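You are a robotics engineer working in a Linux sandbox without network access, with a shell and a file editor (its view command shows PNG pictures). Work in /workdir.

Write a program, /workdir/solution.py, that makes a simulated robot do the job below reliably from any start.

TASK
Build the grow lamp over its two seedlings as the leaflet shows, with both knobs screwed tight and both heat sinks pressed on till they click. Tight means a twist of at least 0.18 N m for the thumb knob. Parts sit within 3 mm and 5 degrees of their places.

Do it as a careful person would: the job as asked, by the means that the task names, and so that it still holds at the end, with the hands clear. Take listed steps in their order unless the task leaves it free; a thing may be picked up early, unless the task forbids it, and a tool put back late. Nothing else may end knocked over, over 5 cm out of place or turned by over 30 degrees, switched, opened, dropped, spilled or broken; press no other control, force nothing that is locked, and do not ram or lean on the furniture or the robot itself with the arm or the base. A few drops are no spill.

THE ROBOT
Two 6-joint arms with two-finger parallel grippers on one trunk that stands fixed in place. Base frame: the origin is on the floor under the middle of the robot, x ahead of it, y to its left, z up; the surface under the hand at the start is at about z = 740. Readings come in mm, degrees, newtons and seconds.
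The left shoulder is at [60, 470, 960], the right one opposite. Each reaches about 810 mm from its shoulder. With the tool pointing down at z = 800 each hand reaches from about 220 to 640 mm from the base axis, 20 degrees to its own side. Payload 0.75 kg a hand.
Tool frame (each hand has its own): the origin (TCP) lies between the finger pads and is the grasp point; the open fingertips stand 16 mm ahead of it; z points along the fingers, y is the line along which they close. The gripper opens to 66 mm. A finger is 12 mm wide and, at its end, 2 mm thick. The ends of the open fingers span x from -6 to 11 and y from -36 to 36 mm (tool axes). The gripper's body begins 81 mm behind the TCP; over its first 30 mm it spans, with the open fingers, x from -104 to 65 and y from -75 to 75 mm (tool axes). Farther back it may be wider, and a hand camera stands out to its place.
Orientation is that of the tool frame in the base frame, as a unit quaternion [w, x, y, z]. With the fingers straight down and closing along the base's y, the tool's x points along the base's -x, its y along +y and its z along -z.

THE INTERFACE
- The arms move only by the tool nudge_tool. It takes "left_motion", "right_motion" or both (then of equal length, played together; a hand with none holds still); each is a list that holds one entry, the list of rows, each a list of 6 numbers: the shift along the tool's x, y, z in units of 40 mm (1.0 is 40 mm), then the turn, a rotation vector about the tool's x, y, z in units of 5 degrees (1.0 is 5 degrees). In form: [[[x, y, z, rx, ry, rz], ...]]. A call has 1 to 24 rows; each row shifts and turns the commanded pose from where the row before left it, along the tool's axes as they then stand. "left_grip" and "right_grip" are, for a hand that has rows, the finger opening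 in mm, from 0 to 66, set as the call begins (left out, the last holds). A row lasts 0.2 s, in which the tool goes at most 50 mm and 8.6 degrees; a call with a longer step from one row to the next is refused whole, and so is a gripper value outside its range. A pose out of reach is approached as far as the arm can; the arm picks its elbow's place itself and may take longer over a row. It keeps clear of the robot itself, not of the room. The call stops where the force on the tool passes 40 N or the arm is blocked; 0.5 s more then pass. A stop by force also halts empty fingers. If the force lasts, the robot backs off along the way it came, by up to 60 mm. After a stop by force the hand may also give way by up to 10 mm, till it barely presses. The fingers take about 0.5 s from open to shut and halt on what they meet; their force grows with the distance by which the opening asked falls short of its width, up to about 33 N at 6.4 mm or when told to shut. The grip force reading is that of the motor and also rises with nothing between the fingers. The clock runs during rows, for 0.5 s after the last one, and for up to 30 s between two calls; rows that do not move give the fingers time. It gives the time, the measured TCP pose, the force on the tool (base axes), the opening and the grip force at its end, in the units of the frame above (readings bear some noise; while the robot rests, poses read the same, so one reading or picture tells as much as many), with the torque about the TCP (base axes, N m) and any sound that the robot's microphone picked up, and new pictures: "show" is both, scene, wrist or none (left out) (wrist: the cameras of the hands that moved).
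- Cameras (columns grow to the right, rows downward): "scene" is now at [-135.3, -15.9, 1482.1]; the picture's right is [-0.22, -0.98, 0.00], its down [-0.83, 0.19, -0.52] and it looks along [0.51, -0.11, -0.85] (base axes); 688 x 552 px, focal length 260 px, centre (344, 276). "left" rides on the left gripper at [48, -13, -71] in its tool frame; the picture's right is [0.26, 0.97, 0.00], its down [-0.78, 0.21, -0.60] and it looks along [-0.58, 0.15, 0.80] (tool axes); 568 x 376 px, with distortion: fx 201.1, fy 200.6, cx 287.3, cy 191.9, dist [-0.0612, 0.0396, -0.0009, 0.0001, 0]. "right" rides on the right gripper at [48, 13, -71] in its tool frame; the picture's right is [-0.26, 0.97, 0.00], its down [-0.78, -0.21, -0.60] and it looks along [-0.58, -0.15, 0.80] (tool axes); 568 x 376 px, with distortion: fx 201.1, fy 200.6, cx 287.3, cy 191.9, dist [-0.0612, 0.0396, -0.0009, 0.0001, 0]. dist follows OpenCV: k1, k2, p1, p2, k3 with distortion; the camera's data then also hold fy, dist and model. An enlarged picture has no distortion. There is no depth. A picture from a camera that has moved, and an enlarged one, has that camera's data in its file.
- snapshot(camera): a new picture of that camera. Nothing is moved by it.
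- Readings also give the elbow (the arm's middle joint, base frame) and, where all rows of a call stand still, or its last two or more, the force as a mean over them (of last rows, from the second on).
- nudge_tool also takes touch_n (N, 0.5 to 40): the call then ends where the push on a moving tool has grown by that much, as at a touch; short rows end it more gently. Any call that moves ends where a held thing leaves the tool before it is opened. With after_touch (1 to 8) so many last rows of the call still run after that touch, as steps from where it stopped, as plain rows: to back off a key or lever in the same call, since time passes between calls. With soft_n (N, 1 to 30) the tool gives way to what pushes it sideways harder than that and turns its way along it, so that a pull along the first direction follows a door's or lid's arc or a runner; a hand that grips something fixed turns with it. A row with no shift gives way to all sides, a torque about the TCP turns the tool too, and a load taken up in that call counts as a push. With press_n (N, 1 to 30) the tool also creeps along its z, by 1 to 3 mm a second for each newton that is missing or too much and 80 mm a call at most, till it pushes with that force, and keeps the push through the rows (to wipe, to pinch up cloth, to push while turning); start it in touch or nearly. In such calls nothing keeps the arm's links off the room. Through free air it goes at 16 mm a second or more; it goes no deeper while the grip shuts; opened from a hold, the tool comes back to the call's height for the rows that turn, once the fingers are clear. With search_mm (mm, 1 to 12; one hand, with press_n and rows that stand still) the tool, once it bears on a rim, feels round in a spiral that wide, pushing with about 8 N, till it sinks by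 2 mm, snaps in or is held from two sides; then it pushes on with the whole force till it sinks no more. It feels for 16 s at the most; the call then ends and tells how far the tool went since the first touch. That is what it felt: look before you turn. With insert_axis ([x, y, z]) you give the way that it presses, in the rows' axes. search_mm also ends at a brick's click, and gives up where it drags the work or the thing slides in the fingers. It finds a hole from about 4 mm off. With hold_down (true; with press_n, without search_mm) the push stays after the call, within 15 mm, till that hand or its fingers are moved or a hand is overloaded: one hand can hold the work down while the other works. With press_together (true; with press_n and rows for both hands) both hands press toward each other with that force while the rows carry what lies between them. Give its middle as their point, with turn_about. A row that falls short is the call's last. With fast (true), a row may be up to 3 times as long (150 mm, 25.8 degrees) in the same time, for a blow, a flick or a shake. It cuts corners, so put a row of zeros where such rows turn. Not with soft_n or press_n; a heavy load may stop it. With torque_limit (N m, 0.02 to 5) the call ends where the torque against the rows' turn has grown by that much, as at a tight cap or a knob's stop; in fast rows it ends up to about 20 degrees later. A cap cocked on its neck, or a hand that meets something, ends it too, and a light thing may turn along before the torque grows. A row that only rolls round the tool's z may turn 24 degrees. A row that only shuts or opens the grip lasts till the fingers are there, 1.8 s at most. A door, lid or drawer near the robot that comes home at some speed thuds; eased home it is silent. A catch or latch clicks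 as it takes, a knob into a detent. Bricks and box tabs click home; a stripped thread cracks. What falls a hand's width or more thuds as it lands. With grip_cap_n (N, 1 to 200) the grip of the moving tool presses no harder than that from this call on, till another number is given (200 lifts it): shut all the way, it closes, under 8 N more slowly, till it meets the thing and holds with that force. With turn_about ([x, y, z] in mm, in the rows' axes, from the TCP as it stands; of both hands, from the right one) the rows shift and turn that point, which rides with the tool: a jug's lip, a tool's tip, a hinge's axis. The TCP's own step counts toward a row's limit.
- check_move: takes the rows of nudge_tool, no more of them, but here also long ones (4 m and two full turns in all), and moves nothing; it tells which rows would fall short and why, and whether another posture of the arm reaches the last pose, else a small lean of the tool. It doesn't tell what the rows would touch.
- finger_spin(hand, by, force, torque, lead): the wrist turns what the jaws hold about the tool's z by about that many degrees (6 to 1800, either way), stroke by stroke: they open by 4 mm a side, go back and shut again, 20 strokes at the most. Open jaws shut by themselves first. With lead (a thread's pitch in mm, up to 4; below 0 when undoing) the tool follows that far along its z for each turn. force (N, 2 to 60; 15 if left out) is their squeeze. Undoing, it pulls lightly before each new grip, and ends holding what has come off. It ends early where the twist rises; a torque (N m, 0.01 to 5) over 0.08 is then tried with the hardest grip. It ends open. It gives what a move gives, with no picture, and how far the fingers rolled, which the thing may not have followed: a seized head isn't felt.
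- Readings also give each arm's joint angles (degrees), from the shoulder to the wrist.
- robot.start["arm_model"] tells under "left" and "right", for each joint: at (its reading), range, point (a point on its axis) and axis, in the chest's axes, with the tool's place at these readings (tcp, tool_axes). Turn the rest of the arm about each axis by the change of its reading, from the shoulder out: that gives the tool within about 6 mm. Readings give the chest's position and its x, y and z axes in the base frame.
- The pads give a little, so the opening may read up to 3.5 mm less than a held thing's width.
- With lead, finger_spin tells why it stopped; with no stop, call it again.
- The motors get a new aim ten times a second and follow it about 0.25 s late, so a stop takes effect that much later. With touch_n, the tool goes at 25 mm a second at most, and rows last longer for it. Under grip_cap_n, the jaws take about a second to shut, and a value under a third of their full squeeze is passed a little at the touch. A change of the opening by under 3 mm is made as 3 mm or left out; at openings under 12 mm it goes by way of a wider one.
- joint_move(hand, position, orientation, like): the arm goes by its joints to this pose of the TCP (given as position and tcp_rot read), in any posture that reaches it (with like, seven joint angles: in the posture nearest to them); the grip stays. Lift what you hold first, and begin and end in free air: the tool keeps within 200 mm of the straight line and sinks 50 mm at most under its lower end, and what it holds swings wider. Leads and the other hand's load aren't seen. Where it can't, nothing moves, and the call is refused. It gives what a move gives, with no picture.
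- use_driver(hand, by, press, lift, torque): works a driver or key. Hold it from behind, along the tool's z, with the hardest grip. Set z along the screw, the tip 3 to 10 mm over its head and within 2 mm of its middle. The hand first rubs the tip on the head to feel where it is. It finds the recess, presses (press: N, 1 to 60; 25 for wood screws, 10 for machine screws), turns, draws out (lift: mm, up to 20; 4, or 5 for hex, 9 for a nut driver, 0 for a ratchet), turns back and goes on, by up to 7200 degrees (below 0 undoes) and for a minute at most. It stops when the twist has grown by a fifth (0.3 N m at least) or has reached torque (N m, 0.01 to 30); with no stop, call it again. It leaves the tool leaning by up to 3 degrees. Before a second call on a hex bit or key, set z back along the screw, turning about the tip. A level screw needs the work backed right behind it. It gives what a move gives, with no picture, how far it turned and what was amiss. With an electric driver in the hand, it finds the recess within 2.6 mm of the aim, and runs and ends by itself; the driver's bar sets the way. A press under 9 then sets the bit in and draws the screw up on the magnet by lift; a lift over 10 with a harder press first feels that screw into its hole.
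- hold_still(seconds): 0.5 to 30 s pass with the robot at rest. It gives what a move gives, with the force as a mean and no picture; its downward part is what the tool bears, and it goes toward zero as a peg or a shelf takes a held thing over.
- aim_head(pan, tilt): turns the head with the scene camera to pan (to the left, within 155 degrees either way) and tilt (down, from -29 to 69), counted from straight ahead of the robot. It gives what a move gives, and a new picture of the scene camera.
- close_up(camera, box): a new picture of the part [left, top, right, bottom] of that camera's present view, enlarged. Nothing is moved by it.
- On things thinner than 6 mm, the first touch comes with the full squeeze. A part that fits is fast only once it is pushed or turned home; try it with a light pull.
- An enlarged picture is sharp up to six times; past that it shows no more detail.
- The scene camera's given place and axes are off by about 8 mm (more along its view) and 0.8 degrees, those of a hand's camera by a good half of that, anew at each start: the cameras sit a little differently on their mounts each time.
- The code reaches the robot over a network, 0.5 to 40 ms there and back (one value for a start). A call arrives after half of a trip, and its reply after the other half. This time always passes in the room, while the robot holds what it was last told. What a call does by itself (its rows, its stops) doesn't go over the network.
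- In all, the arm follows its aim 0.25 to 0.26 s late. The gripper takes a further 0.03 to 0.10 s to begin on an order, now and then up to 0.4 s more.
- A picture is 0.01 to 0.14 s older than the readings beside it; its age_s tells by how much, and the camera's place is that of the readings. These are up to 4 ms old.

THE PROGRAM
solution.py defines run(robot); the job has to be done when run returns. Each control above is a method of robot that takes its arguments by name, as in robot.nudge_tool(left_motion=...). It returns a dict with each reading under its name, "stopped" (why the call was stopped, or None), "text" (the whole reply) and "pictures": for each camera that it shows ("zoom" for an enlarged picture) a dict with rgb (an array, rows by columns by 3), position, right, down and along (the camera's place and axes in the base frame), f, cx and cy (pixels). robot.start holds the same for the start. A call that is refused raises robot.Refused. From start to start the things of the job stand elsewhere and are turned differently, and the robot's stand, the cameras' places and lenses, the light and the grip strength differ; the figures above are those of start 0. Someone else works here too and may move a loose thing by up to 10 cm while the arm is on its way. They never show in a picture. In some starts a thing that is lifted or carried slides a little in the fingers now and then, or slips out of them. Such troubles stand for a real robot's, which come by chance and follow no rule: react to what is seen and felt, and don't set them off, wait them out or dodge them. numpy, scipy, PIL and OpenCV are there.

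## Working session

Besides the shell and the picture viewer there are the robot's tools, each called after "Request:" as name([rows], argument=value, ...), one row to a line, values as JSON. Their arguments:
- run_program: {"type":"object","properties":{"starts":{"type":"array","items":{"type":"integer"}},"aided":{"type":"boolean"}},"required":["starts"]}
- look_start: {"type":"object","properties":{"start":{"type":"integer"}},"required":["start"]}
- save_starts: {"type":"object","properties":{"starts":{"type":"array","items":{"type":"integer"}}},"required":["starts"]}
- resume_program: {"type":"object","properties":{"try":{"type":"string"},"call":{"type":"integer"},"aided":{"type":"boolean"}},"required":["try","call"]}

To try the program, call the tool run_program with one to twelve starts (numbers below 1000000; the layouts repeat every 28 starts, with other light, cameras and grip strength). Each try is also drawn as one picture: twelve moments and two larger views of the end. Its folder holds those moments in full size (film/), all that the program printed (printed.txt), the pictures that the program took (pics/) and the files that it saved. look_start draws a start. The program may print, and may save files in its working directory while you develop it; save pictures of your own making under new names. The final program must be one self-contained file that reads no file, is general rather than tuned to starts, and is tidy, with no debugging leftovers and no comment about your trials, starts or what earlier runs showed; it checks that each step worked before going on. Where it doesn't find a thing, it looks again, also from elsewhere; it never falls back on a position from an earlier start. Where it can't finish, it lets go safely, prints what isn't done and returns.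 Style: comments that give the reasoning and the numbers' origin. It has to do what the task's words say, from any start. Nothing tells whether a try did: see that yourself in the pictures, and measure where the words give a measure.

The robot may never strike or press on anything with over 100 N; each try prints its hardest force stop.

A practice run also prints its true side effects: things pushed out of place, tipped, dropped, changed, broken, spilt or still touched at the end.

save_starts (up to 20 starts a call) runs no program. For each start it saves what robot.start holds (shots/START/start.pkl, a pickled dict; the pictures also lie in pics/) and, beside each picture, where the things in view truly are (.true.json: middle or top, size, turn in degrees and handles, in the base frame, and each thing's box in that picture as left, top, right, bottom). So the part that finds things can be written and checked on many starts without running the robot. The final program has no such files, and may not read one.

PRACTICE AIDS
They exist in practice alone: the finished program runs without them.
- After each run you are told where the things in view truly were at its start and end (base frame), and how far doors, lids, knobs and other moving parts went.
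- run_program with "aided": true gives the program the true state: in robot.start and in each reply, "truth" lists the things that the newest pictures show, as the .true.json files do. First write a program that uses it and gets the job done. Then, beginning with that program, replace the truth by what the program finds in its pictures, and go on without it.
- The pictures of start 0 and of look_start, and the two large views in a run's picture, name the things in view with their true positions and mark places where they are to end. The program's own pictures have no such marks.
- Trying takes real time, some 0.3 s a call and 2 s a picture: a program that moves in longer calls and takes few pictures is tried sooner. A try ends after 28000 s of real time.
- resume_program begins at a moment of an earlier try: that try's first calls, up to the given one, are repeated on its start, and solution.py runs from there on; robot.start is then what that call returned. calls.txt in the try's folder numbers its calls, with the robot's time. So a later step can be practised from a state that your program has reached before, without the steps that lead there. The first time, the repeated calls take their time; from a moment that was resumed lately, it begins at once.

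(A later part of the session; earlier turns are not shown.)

```bash
cd /workdir && cat src/40_rig.py src/45_survey.py
```

```text
# ---------------------------------------------------------------- what stands on the table

CELL, MAP_CORNER, MAP_SIZE = 2.5, np.array([100.0, -800.0]), np.array([360, 640])
CRUISE = TABLE + 95  # long moves stay above any loose part (the pots are 80 high), wherever it may have got to


def cells_of(points):
    return np.clip((points[..., :2] - MAP_CORNER) / CELL + 0.5, 0, MAP_SIZE - 1).astype(np.int32)


def disc(radius):
    return cv2.getStructuringElement(cv2.MORPH_ELLIPSE, (2 * int(round(radius)) + 1,) * 2)


class Ground:
    """A height map of the clutter and the given things, widened by a small margin and by a large one."""

    def __init__(self, clutter, things):
        tops = np.full(MAP_SIZE, TABLE, np.float32)
        hulls = [apply(thing.pose, hull) for thing in things for hull in thing.kind.bulk]
        for hull in sorted(hulls, key=lambda hull: hull[:, 2].max()):
            cv2.fillConvexPoly(tops, cv2.convexHull(cells_of(hull)[:, ::-1].copy()), float(hull[:, 2].max()))
        self.tops = np.maximum(tops, clutter)
        self.near, self.wide = (cv2.dilate(self.tops, disc(margin / CELL)) for margin in (2.5, 15))

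    def headroom(self, points):
        """The least height of the points above the map, with the small margin and with the large one."""
        x, y = cells_of(points).T
        return (points[:, 2] - self.near[x, y]).min(), (points[:, 2] - self.wide[x, y]).min()


# ---------------------------------------------------------------- the robot as a whole

class Rig:
    """Both arms and the cameras, and what is known of the table."""

    def __init__(self, robot):
        self.robot, self.arms, self.things = robot, [], []
        self.arms = [Arm(self, name) for name in ("right", "left")]
        self.clutter = np.full(MAP_SIZE, TABLE, np.float32)
        self.heard, self.doubts = "", []

    def call(self, name, **arguments):
        reply = getattr(self.robot, name)(**arguments)
        if "left_position" in reply:
            self.heard += reply["text"]
            for arm in self.arms:
                arm.read(reply)
                if arm.load:
                    arm.load.pose = arm.tool @ arm.hold
        return reply

    def all(self, kind):
        return [thing for thing in self.things if thing.kind is kind]

    def loose(self, *kinds):
        return [thing for thing in self.things if thing.kind in kinds and not thing.fitted]

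    def ground(self, *without, coming=()):
        without += tuple(arm.load for arm in self.arms)
        return Ground(self.clutter, [thing for thing in self.things if thing not in without] + list(coming))

    # ------------------------------------------------------------ moving

    def body(self, arm, q, gap, load=True):
        """Points on the hand, its load and the forearm at these joint angles."""
        joints, _, tool = arm.chain(q + arm.zero)
        forearm = np.linspace(joints[3], joints[2], 14)[:, None] + grid((-36, 36), (-36, 36), (-42, -42), pitch=18)
        points = [apply(tool, gripper_points(gap)), forearm.reshape(-1, 3)]
        if load and arm.load:
            points.append(apply(tool @ arm.hold, arm.load.kind.shape.hull[::3]))
        return np.vstack(points)

    def route(self, arm, goal):
        """Joint angles along a way to the goal: up, across as low as is safe, and down."""
        ground, ends = self.ground(), (arm.tool, goal)

        def aloft(m, height):
            m = raised(m, max(0, height - m[2, 3]))
            x, y, z = m[:3, 3] - HAND * m[:3, 2] - arm.shoulder
            excess = max(0, 1 - np.sqrt(STRETCH ** 2 - z ** 2) / np.hypot(x, y))
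            return shifted(m, (-excess * x, -excess * y, 0))

        def headroom(path):
            return np.min([(*ground.headroom(points), points[:, 2].min())
                           for points in (self.body(arm, q, max(arm.gap, arm.opening)) for q in path)], axis=0)

        floor = CRUISE if norm((goal - ends[0])[:2, 3]) > 70 else TABLE
        allowed = min(0, *(headroom([arm.angles(m)])[0] for m in ends)) - 1
        lowest = min(m[2, 3] for m in ends)
        # A way round by the front of the table is taken only if it saves much height.
        for _, height, detour in sorted((height + 90 * detour, height, detour) for detour in (0, 1)
                                        for height in np.arange(lowest, 1160, 15)):
            up, down = ([arm.angles(aloft(m, z)) for z in np.linspace(m[2, 3], height, 9)] for m in ends)
            marks = [up[-1], down[-1]]
            if detour:
                middle = arm.true_pose(np.mean(marks, axis=0))
                marks.insert(1, arm.angles(aloft(shifted(middle, (250 - middle[0, 3], 0, 0)), height)))
            across = [q for a, b in zip(marks, marks[1:])
                      for q in np.linspace(a, b, int(np.abs((b - a) * (1, 1, 1, .4, .4, .25)).max() / 1.5) + 2)]
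            if all(wide > 12 and low > floor for _, wide, low in (headroom([q]) for q in across)) and \
                    headroom(up + down)[0] > allowed and all(arm.slack(arm.true_pose(q)) > -2 for q in marks):
                return up + across + down[::-1]
        raise Trouble(f"the {arm.name} arm finds no free way")

    def travel(self, arm, goal):
        for other in self.arms:
            if other is not arm:
                self.park(other)
        stop = arm.follow(self.route(arm, goal), 35)
        if stop:
            raise Trouble(f"the {arm.name} arm was stopped on its way: {stop}")

    def park(self, arm):
        """Out of the other arm's way and out of the head camera's sight of the parts."""
        spot = tool_pose((250, -arm.sign * 480, 1030))
        if norm(arm.tool[:3, 3] - spot[:3, 3]) > 30:
            arm.follow(self.route(arm, spot), 40)

    # ------------------------------------------------------------ looking with a hand's camera

    def view(self, arm, points, margin=6.0):
        """An enlarged picture of these points and margin mm round them, with the fingers masked."""
        lens = arm.lens
        size = np.array(lens["rgb"].shape[1::-1])
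        seen = apply(inv(arm.tool @ arm.mount), points)
        depth = np.maximum(seen[:, 2:], 20)
        low, high = (np.clip((lens["cx"], lens["cy"]) + lens["f"] * (seen[:, :2] + sign * margin) / depth, 0, size)
                     for sign in (-1, 1))
        low, high = low.min(0), high.max(0)
        half = size / 2 * max(1 / 6, *((high - low) / size))
        middle = np.clip((low + high) / 2, half, size - half)
        picture = self.call("close_up", camera=arm.name, box=[*map(float, middle - half), *map(float, middle + half)])
        picture = picture["pictures"]["zoom"]
        # The joints creep a little after a move, so their angles are taken from the picture's own data.
        q = arm.solve(camera_pose(picture) @ inv(arm.nominal_mount))
        view = self.masked(View(picture, arm.true_pose(q) @ arm.mount), arm, arm.true_pose(q))
        view.q = q
        return view

    def masked(self, view, arm, tool):
        view.tool = tool
        for side in (-1, 1):
            sections = apply(tool, finger_sections(arm.gap, side))
            for pair in zip(sections, sections[1:]):
                view.block(np.vstack(pair))
        return view

    def others(self, thing):
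        """The things that may stand in the way of a look at this one."""
        return [(other.kind.shape, other.pose) for other in self.things
                if other is not thing and norm((other.at - thing.at)[:2]) < 260]

    # ------------------------------------------------------------ calibration

    def vantages(self, arm, target, count, distances):
        """Poses that see the target well, in postures as unlike each other as the room allows."""
        ground, found = self.ground(), []
        towards = np.degrees(np.arctan2(*(target - arm.shoulder)[1::-1]))
        for heading, lean, roll, distance in itertools.product(range(-80, 81, 20), (-10, 5, 20, 35), (-45, 0, 45),
                                                               distances):
            m = tool_pose(target, towards + heading, lean) @ pose(by=(0, 0, roll)) @ pose((-10, 0, -distance))
            if arm.slack(m) > 3 and ground.headroom(self.body(arm, arm.angles(m), 66))[1] > 55:
                found.append(arm.angles(m))
        if not found:
            return []
        found = np.array(found)
        scaled = found / (found.std(0) + 1)
        chosen = [norm(scaled - scaled.mean(0), axis=1).argmin()]
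        while len(chosen) < count:
            chosen.append(norm(scaled[:, None] - scaled[chosen], axis=2).min(1).argmax())
        order = chosen[:1] + sorted(chosen[1:], key=lambda i: found[i, 5])
        return [arm.true_pose(found[i]) for i in order]

    def calibrate(self, base):
        """Find the joints' zero errors and the cameras' true mounts from several looks at the base."""
        sights, first = {}, base.pose
        # Expected errors: the joints, the cameras (from the task's text), and the base as the head saw it.
        spread = np.array(([1, 1, 1, 2, 2, 2] + [3, 3, 3, .35, .35, .35]) * 2 + [20, 20, 2])
        x = np.zeros(27)

        def misfit(trial):
            for arm, own in zip(self.arms, trial[:24].reshape(2, 12)):
                arm.zero, arm.mount = own[:6], pose(own[6:9], own[9:]) @ arm.nominal_mount
            base.pose = first @ upright((*trial[24:26], 0), trial[26])
            misses = [trial / spread]
            for (arm, view), (_, seen, whiten) in sights.items():
                drift = inv(arm.true_pose(view.q) @ arm.mount @ seen) @ base.pose
                misses.append(whiten @ np.r_[drift[:3, 3], turn_of(drift[:3, :3])])
            return np.concatenate(misses)

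        def measure(arm, view, doubt):
            view.camera = arm.true_pose(view.q) @ arm.mount
            _, m = view.search(BASE.shape, base.pose, np.array((1, 1, .4, 0, 0, .2)) * doubt, self.others(base))
            m, share, cover = fit([view], BASE.shape, m, (20, 20, 20, 4, 4, 4), (7, 5, 3, 2, 1.3, 1)[2 * (doubt < 5):],
                                  self.others(base))
            if share > max(0.55, sights.get((arm, view), [0])[0] - 0.02):
                # The arm model itself is good to about 0.4 mm and 0.15 degrees.
                whiten = inv(np.linalg.cholesky(cover + np.diag([.16] * 3 + [.02] * 3)))
                sights[arm, view] = share, inv(view.camera) @ m, whiten
                x[:] = least_squares(misfit, x, x_scale=spread, loss="soft_l1", f_scale=2, max_nfev=12).x
                misfit(x)

        for arm in self.arms:
            views = []
            for m in self.vantages(arm, base.at + 15 * UP, 7, (150, 210)):
                self.travel(arm, m)
                doubt = (45, 15, 8)[min(sum(seer is arm for seer, _ in sights), 2)]
                views.append(self.view(arm, apply(base.pose, BASE.shape.hull), doubt))
                measure(arm, views[-1], doubt)
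            # The first views were matched from a poor guess and may have caught on wrong edges.
            for view in views + views:
                measure(arm, view, 3)
            if sum(seer is arm for seer, _ in sights) < 4:
                raise Trouble(f"the {arm.name} hand's camera can't make out the base")


# ---------------------------------------------------------------- finding the parts

STOCK = {BASE: 1, SAUCER: 1, BAR: 1, HOLDER: 1, POST: 2, POT: 2, SINK: 2, MODULE: 2, SHADE: 2, KNOB: 2}
# Colours against the table's own, which cancels the light and the camera's cast: the logarithms of
# brightness, of red over green and of blue over green, then the scatter of each (measured in close-ups).
TONES = {WHITE: (.28, -.07, .12, .2, .04, .05), GREEN: (-.75, -.58, -.28, .35, .2, .12),
         CLAY: (-.75, .43, -.15, .35, .11, .11), WOOD: (-.65, .24, -.27, .35, .08, .11),
         BLACK: (-1.35, -.07, .14, .4, .1, .12), PINK: (-.15, .49, .33, .35, .13, .22),
         BLUE: (-1.05, -.52, .66, .45, .2, .22)}
MAP_POINTS = np.dstack([*(MAP_CORNER[:, None, None] + CELL * np.indices(MAP_SIZE)), np.full(MAP_SIZE, TABLE)])


class Outlook:
    """A wide view of the table, sorted by colour."""

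    def __init__(self, view):
        self.view = view
        logs = np.log(cv2.GaussianBlur(view.rgb.astype(np.float32), (0, 0), 1) + 8)
        # Most of the work area is bare, so its median is the table's colour.
        uv = view.pixels(grid((300, 700), (-400, 400), (TABLE, TABLE), pitch=6))
        x, y = uv[view.open_at(uv)].astype(int).T
        logs -= np.median(logs[y, x], axis=0)
        self.tone = np.dstack([logs.mean(2), logs[..., 0] - logs[..., 1], logs[..., 2] - logs[..., 1]])
        # Shadows darken the table but hardly tint it.
        self.bare = (norm(self.tone[..., 1:], axis=2) < 0.07) & (self.tone[..., 0] > -0.7)
        lit = self.flat(self.bare & (self.tone[..., 0] > -0.4), 0) > 0.5
        lit = cv2.morphologyEx(lit.astype(np.uint8), cv2.MORPH_OPEN, disc(6))
        self.table = cv2.fillConvexPoly(0 * lit, cv2.convexHull(cv2.findNonZero(lit)), 1) > 0 if lit.any() else lit > 0

    def likeness(self, hue):
        tone = np.array(TONES[hue], np.float32)
        return np.exp(-0.25 * (((self.tone - tone[:3]) / tone[3:]) ** 2).sum(2) ** 2 / 3)

    def flat(self, picture, height):
        """The picture laid out on the map's cells, as if all that it shows were this high over the table."""
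        uv = self.view.pixels(MAP_POINTS + height * UP).astype(np.float32)
        return cv2.remap(picture.astype(np.float32), uv, None, cv2.INTER_LINEAR)

    def cover(self, things, margin=0.0):
        """Which pixels these things take up, with margin mm round them."""
        mask = np.zeros(self.bare.shape, np.uint8)
        for thing in things:
            for hull in thing.kind.bulk:
                corners = cv2.convexHull(np.clip(self.view.pixels(apply(thing.pose, hull)), -2e4, 2e4).astype(np.int32))
                cv2.fillConvexPoly(mask, corners, 1)
                cv2.polylines(mask, [corners], True, 1, int(2 * margin * self.view.scale(thing.at)) + 1)
        return mask > 0

    def shows_gone(self, thing):
        """Whether there is bare table where the thing should be. The steel posts mirror the table."""
        if thing.kind is POST or not self.view.open_at(self.view.pixels(thing.at[None]))[0]:
            return False
        return self.bare[self.cover([thing])].mean() > 0.6

    def guesses(self, kind, likeness):
        """The poses at which the kind's footprint is best filled by its colour, with little of that round it."""
        flat = self.flat(likeness, 0.4 * kind.shape.high[2])
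        half, scores = int(kind.radius / CELL) + 10, []
        yaws = range(0, 180, 10) if kind.radius > 40 else [0]
        for yaw in yaws:
            corners = np.round(apply(upright((0, 0, 0), yaw), kind.shape.hull)[:, 1::-1] / CELL + half)
            stamp = cv2.fillConvexPoly(np.zeros((2 * half + 1,) * 2, np.float32), cv2.convexHull(corners.astype(np.int32)), 1)
            ring = cv2.dilate(stamp, disc(9)) - cv2.dilate(stamp, disc(4))
            scores.append(cv2.filter2D(flat, -1, stamp / stamp.sum() - 0.7 * ring / ring.sum()))
        score, best = np.max(scores, axis=0) * self.table, np.argmax(scores, axis=0)
        least = max(0.06, 0.3 * score.max())
        for _ in range(6):
            cell = np.unravel_index(score.argmax(), score.shape)
            if score[cell] > least:
                yield upright(MAP_POINTS[cell], yaws[best[cell]])
            score[norm(MAP_POINTS - MAP_POINTS[cell], axis=2) < 10 + 0.7 * kind.radius] = 0

    def find(self, kind, known):
        """The best match for a further part of this kind that stands on the table, or None."""
        view, others = self.view, [(thing.kind.shape, thing.pose) for thing in known]
        if kind is POST:
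            slots = [holder.pose @ pose((0, y, 10)) for holder in known if holder.kind is HOLDER for y in (-33, 33)]
            found = [locate([view], kind.shape, m, (5, 5, 0, 0, 0, 0), (3, 3, .1, .1, .1, 1), others)
                     for m in slots if all(norm(thing.at - m[:3, 3]) > 20 for thing in known)]
            return next((Thing(kind, m) for m, share, _ in found if share > 0.55), None)
        free = ~self.cover(known, 3) & (view.blocked == 0)
        likeness, best = self.likeness(kind.shape.solids[0].hue) * free, (0.0, None)
        for m in self.guesses(kind, likeness):
            spin = 10 if kind.radius > 40 else kind.symmetry / 2 * kind.keyed
            reach = 10 + 0.15 * kind.height
            m, share, _ = locate([view], kind.shape, m, (reach, reach, 0, 0, 0, spin),
                                 (5, 5, .1, .1, .1, 5 if spin else .01), others)
            inside = self.cover([Thing(kind, m)]) & free
            fill = likeness[inside].sum() / (inside.sum() + 20)
            if share > SEEN + 0.1 and fill > kind.fill and share + fill > best[0]:
                best = share + fill, Thing(kind, m)
            if best[0] > 0.7 + kind.fill and share > 0.7:
                break
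        return best[1]

    def clutter(self, known):
        """Heights of all else on the table: as tall as it can be, going by its outline in this one view."""
        odd = cv2.morphologyEx((~self.bare & ~self.cover(known, 6)).astype(np.uint8), cv2.MORPH_OPEN, disc(4))
        odd = cv2.morphologyEx(odd, cv2.MORPH_CLOSE, disc(4))
        taken, tops = self.table.copy(), np.full(MAP_SIZE, TABLE, np.float32)
        for height in range(0, 220, 10):
            taken &= self.flat(odd, height) > 0.5
            tops += 10 * taken
        return cv2.morphologyEx(tops, cv2.MORPH_CLOSE, disc(5))


class Surveyor(Rig):
    """Keeps track of where the parts stand."""

    head_error = np.eye(4)

    def overview(self):
        """The head camera's view of the work area, pieced together from six pictures enlarged four times."""
        for arm in self.arms:
            self.park(arm)
        wide = self.call("aim_head", pan=0, tilt=48)["pictures"]["scene"]
        h, w = (length / 4 for length in wide["rgb"].shape[:2])
        tiles = [[self.call("close_up", camera="scene", box=[w * x, h * y, w * (x + 1), h * (y + 1)])["pictures"]["zoom"]
                  for x in (0.5, 1.5, 2.5)] for y in (1, 2)]
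        whole = dict(tiles[0][0], rgb=np.vstack([np.hstack([tile["rgb"] for tile in row]) for row in tiles]))
        return Outlook(View(whole, self.head_error @ camera_pose(whole)))

    def missing(self):
        return [kind for kind, count in STOCK.items() if len(self.all(kind)) < count]

    def take_stock(self, outlook):
        """Drop the loose things that have left their spots, and look for those that are missing."""
        held = [arm.load for arm in self.arms]
        self.things = [thing for thing in self.things if thing.fitted or thing in held or not outlook.shows_gone(thing)]
        for kind in self.missing():
            while kind in self.missing() and (thing := outlook.find(kind, self.things)):
                self.things.append(thing)

    def survey(self, near=None):
        """Find all the parts: with the head's camera, then with the hands' from above, beginning near that point."""
        head = self.overview()
        self.take_stock(head)
        x, y, _ = self.base.at
        near = (x + 150, y + 280, TABLE) if near is None else near  # the posts hide what stands behind them
        targets = grid((x - 110, x + 130), (y - 270, y + 270), (TABLE, TABLE), pitch=270)
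        for target in sorted(targets, key=lambda target: norm(target - near)):
            for arm in sorted(self.arms, key=lambda arm: norm(arm.shoulder - target)):
                for m in self.vantages(arm, target, 1, (260, 320)) if self.missing() else ():
                    self.travel(arm, m)
                    self.take_stock(Outlook(self.view(arm, target + grid((-150, 150), (-170, 170), (0, 0), pitch=170))))
        return head

    def forget(self, thing):
        """Drop a part that is not where it was. A post may have been moved together with its holder."""
        mates = self.loose(POST, HOLDER) if thing.kind is POST else []
        self.things = [other for other in self.things
                       if other is not thing and not (other in mates and norm(other.at - thing.at) < 80)]

    def move_lamp(self, before, after):
        """One built-in part was found to have moved, so all the others have moved with it."""
        for thing in self.things:
            if thing.fitted:
                thing.pose = standing(after) @ inv(standing(before)) @ thing.pose

    def find_lamp(self):
        m, share, _ = locate([self.overview().view], BASE.shape, self.base.pose, (110, 110, 0, 0, 0, 30),
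                             (5, 5, .1, .1, .1, 5))
        if share > SEEN and span_of(self.base.pose, m) > 8:
            self.move_lamp(self.base.pose, m)

    def prepare(self):
        """Find the base, calibrate the hands' cameras and the head's on it, then find all the rest."""
        for _ in range(3):
            head, self.things = self.overview(), []
            self.take_stock(head)
            if self.all(BASE):
                break
        else:
            raise Trouble("the base is not seen")
        self.base, self.clutter = self.all(BASE)[0], head.clutter(self.things)
        self.base.fitted = True
        # The base's size in the picture also tells how far off the camera is along its view.
        seen = fit([head.view], BASE.shape, self.base.pose, (30, 30, 30, .3, .3, 3), (4, 3, 2, 2))[0]
        self.calibrate(self.base)
        self.head_error = self.base.pose @ inv(standing(seen))
        for thing in self.things:
            thing.pose = thing.pose if thing is self.base else self.replotted(head.view, thing)
        head = self.survey()
        self.table, self.clutter = head.table, head.clutter(self.things)

    def replotted(self, view, thing):
        """The pose of a thing that the head saw before its camera's error was known."""
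        eye, m = apply(self.head_error, view.camera[:3, 3]), self.head_error @ thing.pose
        return shifted(m, (m[:3, 3] - eye) * (thing.at[2] - m[2, 3]) / (m[2, 3] - eye[2]))
```

```bash
cd /workdir && cat src/50_plan.py src/55_handling.py
```

```text
# ---------------------------------------------------------------- planning grips

LEANS = range(0, 50, 5)  # beyond 45 degrees the hand's camera meets the table
SMALL = (POST, POT, KNOB, SHADE, MODULE, SINK)


class Place:
    """Where a part goes: a point in the frame of the thing that carries it (none: a spot on the table).

    depth is how far the part travels from first meeting its carrier till it is seated, and over how much
    higher it must be to come in sideways. It is turned like its carrier, or like the thing given as guide.
    """

    def __init__(self, carrier, at, depth=0.0, over=0.0, yaw=0.0, guide=None):
        self.carrier, self.at, self.depth, self.yaw = carrier, np.array(at, float), depth, yaw
        self.clear, self.guide, self.marks = depth + over, guide or carrier, [carrier] if carrier else []

    @property
    def pose(self):
        if not self.carrier:
            return upright(self.at, self.yaw)
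        return upright(apply(self.carrier.pose, self.at), yaw_of(self.guide.pose))

    def focus(self, mark):
        """The point of that mark that matters for this place."""
        return raised(self.pose, self.depth)[:3, 3]


class Studs(Place):
    """The bar's place, given by the tips of the two studs."""

    def __init__(self, posts):
        super().__init__(posts[0], (0, 0, 0), POST_TOP - SHOULDER)
        self.marks = posts

    @property
    def pose(self):
        a, b = (self.focus(post) for post in self.marks)
        return upright((a + b) / 2 - self.depth * UP, np.degrees(np.arctan2(*(a - b)[1::-1])))

    def focus(self, mark):
        return apply(mark.pose, (0, 0, POST_TOP))


def cheapest(options):
    """The option with the least first entry, or one that costs infinitely much."""
    return min(options, key=lambda option: option[0], default=(np.inf,))


def in_way(points, thing, margin=9.0):
    """Whether any of the points comes within that margin of a small part."""
    near = norm(points[:, :2] - thing.at[:2], axis=1) < thing.kind.radius + margin
    return (points[near, 2] < thing.at[2] + thing.kind.height + 3).any()


class Planner(Surveyor):
    """Chooses arm and grip for each move of a part. Costs are in rough units of risk."""

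    def strain(self, arm, tool, gap, ground, rise):
        """The cost of having the hand at this pose and rising from it; infinite if that can't be done."""
        slack = arm.slack(tool)
        if slack < 0 or arm.slack(raised(tool, rise)) < 0:
            return np.inf
        q = arm.angles(tool)
        near, wide = ground.headroom(self.body(arm, q, gap, load=False))
        return 2 * (wide < 0) + max(0, 1 - slack / 12) + abs(q[5]) / 120 + abs(q[3]) / 40 if near > 0 else np.inf

    def grips(self, arm, kind, m, ground, rise=0, headings=None):
        """The cost of each grip (heading, lean, offset) that is possible on a part at m."""
        costs = {grip: grip[1] / 15 + grip[2] / 25
                 + self.strain(arm, standing(m) @ kind.grip(*grip), kind.opening, ground, max(rise, kind.hover))
                 for grip in itertools.product(headings or kind.headings, LEANS, kind.offsets)}
        return {grip: cost for grip, cost in costs.items() if cost < np.inf}

    def ease(self, kind, m, ground):
        """The cost of the best grip of either arm on a part at m."""
        return min([np.inf] + [cost for arm in self.arms for cost in self.grips(arm, kind, m, ground).values()])

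    def strokes(self, arm, m, costs):
        """For a knob at m: how far each of these grips can be turned clockwise, in whole lobes."""
        spans = {}
        for heading, lean, offset in costs:
            roll, span = arm.angles(standing(m) @ KNOB.grip(heading, lean))[5], 0
            while span < 270 and ((heading - span - 15) % 360, lean, offset) in costs:
                roll, before = arm.angles(standing(m) @ KNOB.grip(heading - span - 15, lean))[5], roll
                if abs(roll - before) > 90:
                    break
                span += 15
            spans[heading, lean, offset] = span // 45 * 45
        return spans

    def endings(self, arm, thing, place):
        """The cost of each grip with which the thing can be put in that place."""
        costs = self.grips(arm, thing.kind, place.pose, self.ground(thing), place.clear + 20)
        if thing.kind is KNOB:
            spans = self.strokes(arm, place.pose, costs)
            costs = {grip: 0.2 * costs[grip] + grip[1] / 4 + 500 / spans[grip] for grip in costs if spans[grip]}
        return costs

    @staticmethod
    def pair(kind, first, second):
        """The cheapest two grips that are the same on the part, up to its symmetry: cost, first, second."""
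        best = {}
        for grip in sorted(second, key=second.get, reverse=True):
            best[grip[0] % kind.symmetry if kind.keyed else 0, *grip[1:]] = grip
        pairs = [(grip, best.get((grip[0] % kind.symmetry if kind.keyed else 0, *grip[1:]))) for grip in first]
        return min([(first[a] + second[b], a, b) for a, b in pairs if b], default=(np.inf, None, None))

    def lamp(self):
        """Stand-ins for the tall parts of the finished lamp: the two posts, then what they carry."""
        top = PLATE + SHOULDER
        parts = [(POST, -STUD, PLATE), (POST, STUD, PLATE), (BAR, 0, top)]
        parts += [(kind, side * x, top + z) for side in (-1, 1) for kind, x, z in ((KNOB, STUD, 14), (SINK, HOLE, 25))]
        return [Thing(kind, self.base.pose @ pose((x, 0, z))) for kind, x, z in parts]

    def spots(self, thing, taboo=np.zeros((0, 3))):
        """Bare spots for a part to wait on, clear of the taboo points; the middle, which both arms reach, first."""
        bare = self.table & (self.ground(thing).tops < TABLE + 1)
        bare[tuple(cells_of(taboo[taboo[:, 2] < TABLE + thing.kind.height + 15]).T)] = False
        points = grid((220, 560), (-380, 380), pitch=20)
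        room = CELL * ndimage.distance_transform_edt(bare)[tuple(cells_of(points).T)] - thing.kind.radius
        found = []
        for i in np.argsort(np.abs(points[:, 1]) + points[:, 0] - 4 * np.minimum(room, 35)):
            if room[i] > 15 and all(norm(points[i] - other) > 45 for other in found):
                found.append(points[i])
        return [(*point, TABLE) for point in found[:10]]

    def layovers(self, thing, starts, spots):
        """The ways to set the thing down on these spots: cost, arm, grip, spot, grip there; and the grips there."""
        kind, ground = thing.kind, self.ground(thing)
        for spot in spots:
            there = {arm: self.grips(arm, kind, pose(spot), ground, headings=range(0, 360, 15)) for arm in self.arms}
            for yaw in range(0, kind.symmetry if kind.keyed else 1, 15):
                turned = {arm: {((heading - yaw) % 360, *rest): cost for (heading, *rest), cost in there[arm].items()
                                if (heading - yaw) % 360 in kind.headings} for arm in self.arms}
                for arm in starts:
                    cost, a, b = self.pair(kind, starts[arm], turned[arm])
                    yield (cost, arm, a, Place(None, spot, yaw=yaw), b), turned

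    def plan(self, thing, place):
        """The cheapest next move of the thing towards its place: cost, arm, grip, where to, grip there."""
        kind, ground = thing.kind, self.ground(thing)
        starts = {arm: self.grips(arm, kind, thing.pose, ground) for arm in self.arms}
        ends = {arm: self.endings(arm, thing, place) for arm in self.arms}
        moves = [(cost, arm, a, place, b) for arm in self.arms for cost, a, b in [self.pair(kind, starts[arm], ends[arm])]]
        # Setting a part down on the way costs time and is one more chance for a slip.
        least = 6 + sum(min([np.inf] + [c for costs in side.values() for c in costs.values()]) for side in (starts, ends))
        if kind in SMALL and cheapest(moves)[0] > least + 2:
            for (cost, *move), there in self.layovers(thing, starts, self.spots(thing)):
                moves.append((cost + 6 + min(self.pair(kind, there[arm], ends[arm])[0] for arm in self.arms), *move))
        return cheapest(moves)

    def plan_aside(self, thing, starts, taboo=np.zeros((0, 3))):
        """The cheapest move of the thing to a spot from which it can be taken even when the lamp stands."""
        spots, later = self.spots(thing, taboo), self.ground(thing, coming=self.lamp())
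        ease = {spot: self.ease(thing.kind, pose(spot), later) for spot in spots}
        return cheapest((cost + ease[tuple(spot.at)], arm, a, spot, b)
                        for (cost, arm, a, spot, b), _ in self.layovers(thing, starts, spots))

    def drags(self, bar, ground):
        """Ways to pull the bar along with shut fingers in a big hole: cost, arm, tool poses, end pose, swept points."""
        rim = BAR.shape.solids[0].hull[::4]
        for arm, side in itertools.product(self.arms, (-1, 1)):
            hole = (side * HOLE, 0, 0)
            over = pose(apply(bar.pose, hole) + 2.5 * UP)
            hooks = sorted(((lean / 15 + self.strain(arm, over @ BAR.grip(heading, lean), 0, ground, BAR.hover), heading, lean)
                            for heading in range(0, 360, 15) for lean in LEANS))[:3]
            for (cost, heading, lean), way in itertools.product(hooks, np.radians(range(0, 360, 20))):
                step = 10 * np.array([np.cos(way), np.sin(way), 0])
                # The fingers cross the hole's play, about one step, before they bear on its wall.
                m, tools, swept = bar.pose, [shifted(over @ BAR.grip(heading, lean), i * step) for i in (0, 1)], []
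                while cost < np.inf and len(tools) < 16 and step @ (arm.shoulder - m[:3, 3]) > 0:
                    # A rod that rubs on the table turns as if it had a radius of gyration of a third of its length.
                    spin = np.cross(m[:3, :3] @ hole, step)[2] / (HOLE ** 2 + 88 ** 2)
                    m = shifted(swivel(apply(m, hole), np.degrees(spin)) @ m, step)
                    tools = tools + [shifted(tools[-1], step)]
                    if ground.headroom(apply(m, rim) + 2 * UP)[0] < 0 or self.strain(arm, tools[-1], 0, ground, BAR.hover) > 9:
                        break
                    swept = swept + [apply(m, rim), self.body(arm, arm.angles(tools[-1]), 0)]
                    if len(tools) % 2:
                        yield cost + len(tools) / 10, arm, tools, m, np.vstack(swept)

    def plan_room(self, thing, coming=(), gone=()):
        """How to get at a thing that no grip reaches: cost, parts to set aside, points to keep clear, drag.

        coming will stand there by the time that it is taken, and gone will be gone.
        """
        kind, movable = thing.kind, [other for other in self.loose(*SMALL) if other is not thing]
        then, options = self.ground(thing, *movable, coming=coming), []
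        drags = self.drags(thing, self.ground(thing, *movable)) if kind is BAR and thing.at[2] < TABLE + 10 else ()
        for effort, puller, tools, m, swept in [(0, None, None, thing.pose, np.zeros((0, 3))), *drags]:
            crossed = {other for other in movable if in_way(swept, other)}
            for arm in [puller] if puller else self.arms:
                for grip, cost in self.grips(arm, kind, m, then).items():
                    body = self.body(arm, arm.angles(standing(m) @ kind.grip(*grip)), kind.opening)
                    aside = crossed | {other for other in movable if other not in gone and in_way(body, other)}
                    if aside or puller:
                        options.append((effort + cost + 3 * len(aside), aside, np.vstack([swept, body]),
                                        puller and (puller, tools)))
        return cheapest(options)


# ---------------------------------------------------------------- picking and placing

class Handler(Planner):
    """Picks parts up and puts them in their places, looking before and after each contact."""

    def sight(self, arm, thing, sink=3.0, tilt=0.7):
        """Measure a part with the hand's camera; tells whether it stands about where it was thought to."""
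        kind = thing.kind
        reach, spin = (8, 8) if thing.measured else (14, 12 if kind.radius > 40 else 90)
        spin = min(spin, kind.symmetry / 2)
        view = self.view(arm, apply(thing.pose, kind.shape.hull), reach + 3)
        m, share, _ = locate([view], kind.shape, thing.pose, (reach, reach, sink, 0, 0, spin),
                             (5, 5, sink / 2, tilt, tilt, 5 if spin else 0.01), self.others(thing))
        if share > SEEN:
            thing.pose, thing.measured = m, True
        return share > SEEN

    def sight_load(self, arm):
        """Measure how the load lies in the fingers; it may have slid or swung between the pads."""
        thing, kind = arm.load, arm.load.kind
        view = self.view(arm, apply(thing.pose, kind.shape.hull), 5)
        m = view.tool @ arm.hold
        pads = inv(m) @ upright(apply(view.tool, (0, 0, 9)), yaw_of(view.tool))
        spin = 12 if kind in (KNOB, SINK) else 0  # these two may turn as the fingers shut
        # The fingers' gap shows that it is there, so a poorer match will do against a background of its colour.
        best = 0.7 * SEEN
        for extent in ((3, 2.5, 2, 0, 3, spin), (5, 1.5, 8, 0, 3, spin), (4, 1.5, 4, 0, 14, spin)):
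            found, share, _ = locate([view], kind.shape, m, extent, (3, 2, 3, 1, 5, 3 if kind.symmetry else .01),
                                     frame=pads)
            if share > best:
                arm.hold, best = inv(view.tool) @ found, share + 0.05
            if best > 0.7:
                break
        thing.pose = arm.tool @ arm.hold

    def sight_place(self, arm, place, kind):
        """Measure the place with the camera that measures the part, so that their errors cancel."""
        for mark in place.marks:
            hull, focus, found = apply(mark.pose, mark.kind.shape.hull), place.focus(mark), []
            frame = inv(mark.pose) @ upright(focus, yaw_of(mark.pose))
            for reach, spin in ((4, 2 * (mark.kind is BAR)), (12, 5 * mark.kind.keyed)):
                view = self.view(arm, hull[norm(hull - focus, axis=1) < kind.surround], reach + 1)
                found.append(locate([view], mark.kind.shape, mark.pose, (reach, reach, 2, 0, 0, spin),
                                    (3, 3, 1.5, .4, .4, 1 + spin if mark.kind.symmetry else .01), self.others(mark), frame))
                if found[-1][1] > SEEN + 0.1:
                    break
            m, share, _ = max(found, key=lambda match: match[1])
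            if share < SEEN:
                return False
            if norm((m - mark.pose)[:2, 3]) > 6:
                self.move_lamp(mark.pose, m)
            mark.pose = m
        return True

    def approach(self, arm, thing, tool):
        """Go over the thing and measure it. One that is not there is searched for, and False is given."""
        self.travel(arm, raised(tool, thing.kind.hover))
        if self.sight(arm, thing):
            return True
        self.forget(thing)
        self.survey(thing.at)
        return False

    def reach_down(self, arm, kind, tool):
        """From over a part down to its grip."""
        arm.line(raised(tool, kind.hover - 6))
        arm.settle(raised(tool, kind.hover - 8), side=1.5, height=4, tilt=1.5, spin=2)
        arm.line(raised(tool, 4), 10, free=False)
        if arm.tool[2, 3] > tool[2, 3] + 8:
            raise Trouble(f"the fingers met something over the {kind.name}")
        arm.settle(tool, side=1.0, height=0.8, tilt=1.0, spin=1.5)

    def shut(self, arm, kind, force):
        gap = arm.grip(0, force, 4)
        if not kind.width - 4.5 < gap < kind.width + 2:
            raise Trouble(f"the fingers shut to {gap} mm on the {kind.name}")

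    def pick(self, arm, thing, grip):
        """Take the thing with that grip. Gives False, with nothing touched, if it stands otherwise than planned."""
        kind, planned, guessed = thing.kind, thing.pose, not thing.measured
        arm.opening = kind.opening
        if not self.approach(arm, thing, standing(planned) @ kind.grip(*grip)):
            return False
        turned = wrap(yaw_of(thing.pose) - yaw_of(planned))
        if kind.keyed and abs(turned) > 6:
            return False
        tool = standing(thing.pose) @ kind.grip(grip[0] - turned * (not kind.keyed), *grip[1:])
        # The head's camera places things only to some millimetres, which is too coarse for a narrow squeeze.
        for other in self.loose(*SMALL):
            if not other.measured and in_way(apply(tool, gripper_points(kind.opening)), other, 15):
                guessed |= self.sight(arm, other)
        if guessed and self.strain(arm, tool, kind.opening, self.ground(thing), kind.hover) == np.inf:
            return False
        self.reach_down(arm, kind, tool)
        self.shut(arm, kind, kind.force)
        # The fingers centre the part between them.
        arm.load, arm.hold, arm.clasp = thing, inv(arm.tool) @ thing.pose, grip
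        arm.hold[1, 3] -= apply(arm.hold, inv(thing.pose)[:3] @ np.append(tool[:3, 3], 1))[1]
        arm.line(raised(arm.tool, 30), 10, free=False)
        return True

    def let_go(self, arm, kind):
        """Ease off, open, and rise clear of the part."""
        arm.follow([arm.q], free=False)
        arm.load = None
        arm.grip(kind.opening, rows=2)
        arm.line(raised(arm.tool, kind.hover), 12)

    def peek(self, arm, place, tool):
        """A pose near the place from which the camera best sees it past the load."""
        ground, thing, best = self.ground(), arm.load, (-np.inf, raised(tool, place.clear + 15))
        level = upright((0, 0, 0), yaw_of(tool))
        for ahead, aside, above in itertools.product((-25, 0, 25), (-50, -25, 0, 25, 50), (15, 35)):
            m = shifted(tool, apply(level, (ahead, aside, place.clear + above)))
            if arm.slack(m) < 0 or ground.headroom(self.body(arm, arm.angles(m), arm.gap))[0] < 8:
                continue
            view, seen = self.masked(View(arm.lens, m @ arm.mount), arm, m), []
            for mark in place.marks:
                edges = view.outline(mark.kind.shape, mark.pose, [(thing.kind.shape, m @ arm.hold)])[0]
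                near = norm(apply(mark.pose, edges.at) - place.focus(mark), axis=1) < thing.kind.surround
                seen.append(np.log(1 + edges.weight[near].sum()))
            best = max(best, (sum(seen) - norm([ahead, aside, above]) / 250, m), key=lambda option: option[0])
        return best[1]

    def put(self, arm, place, grip):
        """Bring the load into its place, with that grip's heading; it is still held afterwards."""
        kind = arm.load.kind
        # The load's turn at its place follows from how it lies in the fingers.
        turned = wrap(grip[0] + 180 - yaw_of(arm.tool) + yaw_of(arm.load.pose))
        turned = np.round(turned / kind.symmetry) * kind.symmetry if kind.keyed and place.carrier else turned

        def seated():
            return place.pose @ upright((0, 0, 0), turned) @ inv(arm.hold)

        for _ in range(5):
            self.travel(arm, self.peek(arm, place, seated()))
            self.sight_load(arm)
            if not self.sight_place(arm, place, kind):
                self.find_lamp()
            elif self.lower(arm, place, seated()):
                return
        raise Trouble(f"the {kind.name} does not go in")

    def line_up(self, arm, place, tool):
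        """Bring the load just over the mouth of its place, from above, so that the joints are already sliding."""
        arm.follow([arm.angles(raised(tool, max(place.clear + 14, (arm.tool - tool)[2, 3] - 10))),
                    arm.angles(raised(tool, place.depth + 10))], 15)
        arm.line(raised(tool, place.depth + 6))
        arm.settle(raised(tool, place.depth + 3), arm.hold[:3, 3], 0.5, 2, 0.7, 0.5 * arm.load.kind.per_mm, 4)

    def lower(self, arm, place, tool):
        """One try at entering the place; tells whether the load went down as far as it slides."""
        self.line_up(arm, place, tool)
        tool, depth = raised(tool, arm.load.kind.thread), place.depth - arm.load.kind.thread

        def height():
            return arm.load.at[2] - (tool @ arm.hold)[2, 3]

        if not place.carrier:
            arm.line(raised(tool, -2), 3, free=False)
            if height() > 4:
                raise Trouble("something stands on the spot that seemed bare")
            return True
        before = depth
        for level in sorted({max(depth - 6, -2), max(depth - 15, -2), -2}, reverse=True):
            arm.line(raised(tool, level), 3, free=False)
            # The joints' springs press it on with a few newtons; circling a little lets it find the opening.
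            for radius in (0.8, 1.5, 2.3, None):
                if height() < max(min(2.5, 0.55 * depth), before - 0.4 * (min(before, depth) - level)):
                    break
                if not radius:
                    arm.line(raised(arm.tool, depth + 6 - height()), 6, free=False)
                    return False
                self.stir(arm, raised(tool, level), radius)
            before = height()
        return True

    def stir(self, arm, tool, radius):
        """Take the load once round a small level circle, twisting it to and fro, and back to the middle."""
        kind, middle = arm.load.kind, pose(apply(tool, arm.hold[:3, 3]))
        twist = 0.5 * radius * kind.per_mm * kind.keyed
        path = [middle @ upright((radius * np.cos(a), radius * np.sin(a), 0), twist * np.sin(2.5 * a)) @ inv(middle) @ tool
                for a in np.linspace(0, 2.4 * np.pi, 20)]
        arm.follow([arm.angles(m) for m in [tool, *path, tool]], None, free=False)

    def sits(self, arm, thing, place):
        """Whether the part that was just let go is seen seated in its place."""
        if not self.sight(arm, thing, sink=6, tilt=3):
            self.forget(thing)
            raise Trouble(f"the {thing.kind.name} is not seen where it was put")
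        # A part that looks amiss gets a second chance, with its place measured from this very pose.
        for again in (False, True):
            if again:
                self.sight_place(arm, place, thing.kind)
            miss = inv(place.pose) @ thing.pose
            if norm(miss[:2, 3]) < 4 and miss[2, 3] < 3 and tilt_of(miss) < 3.5:
                return True
        return False
```

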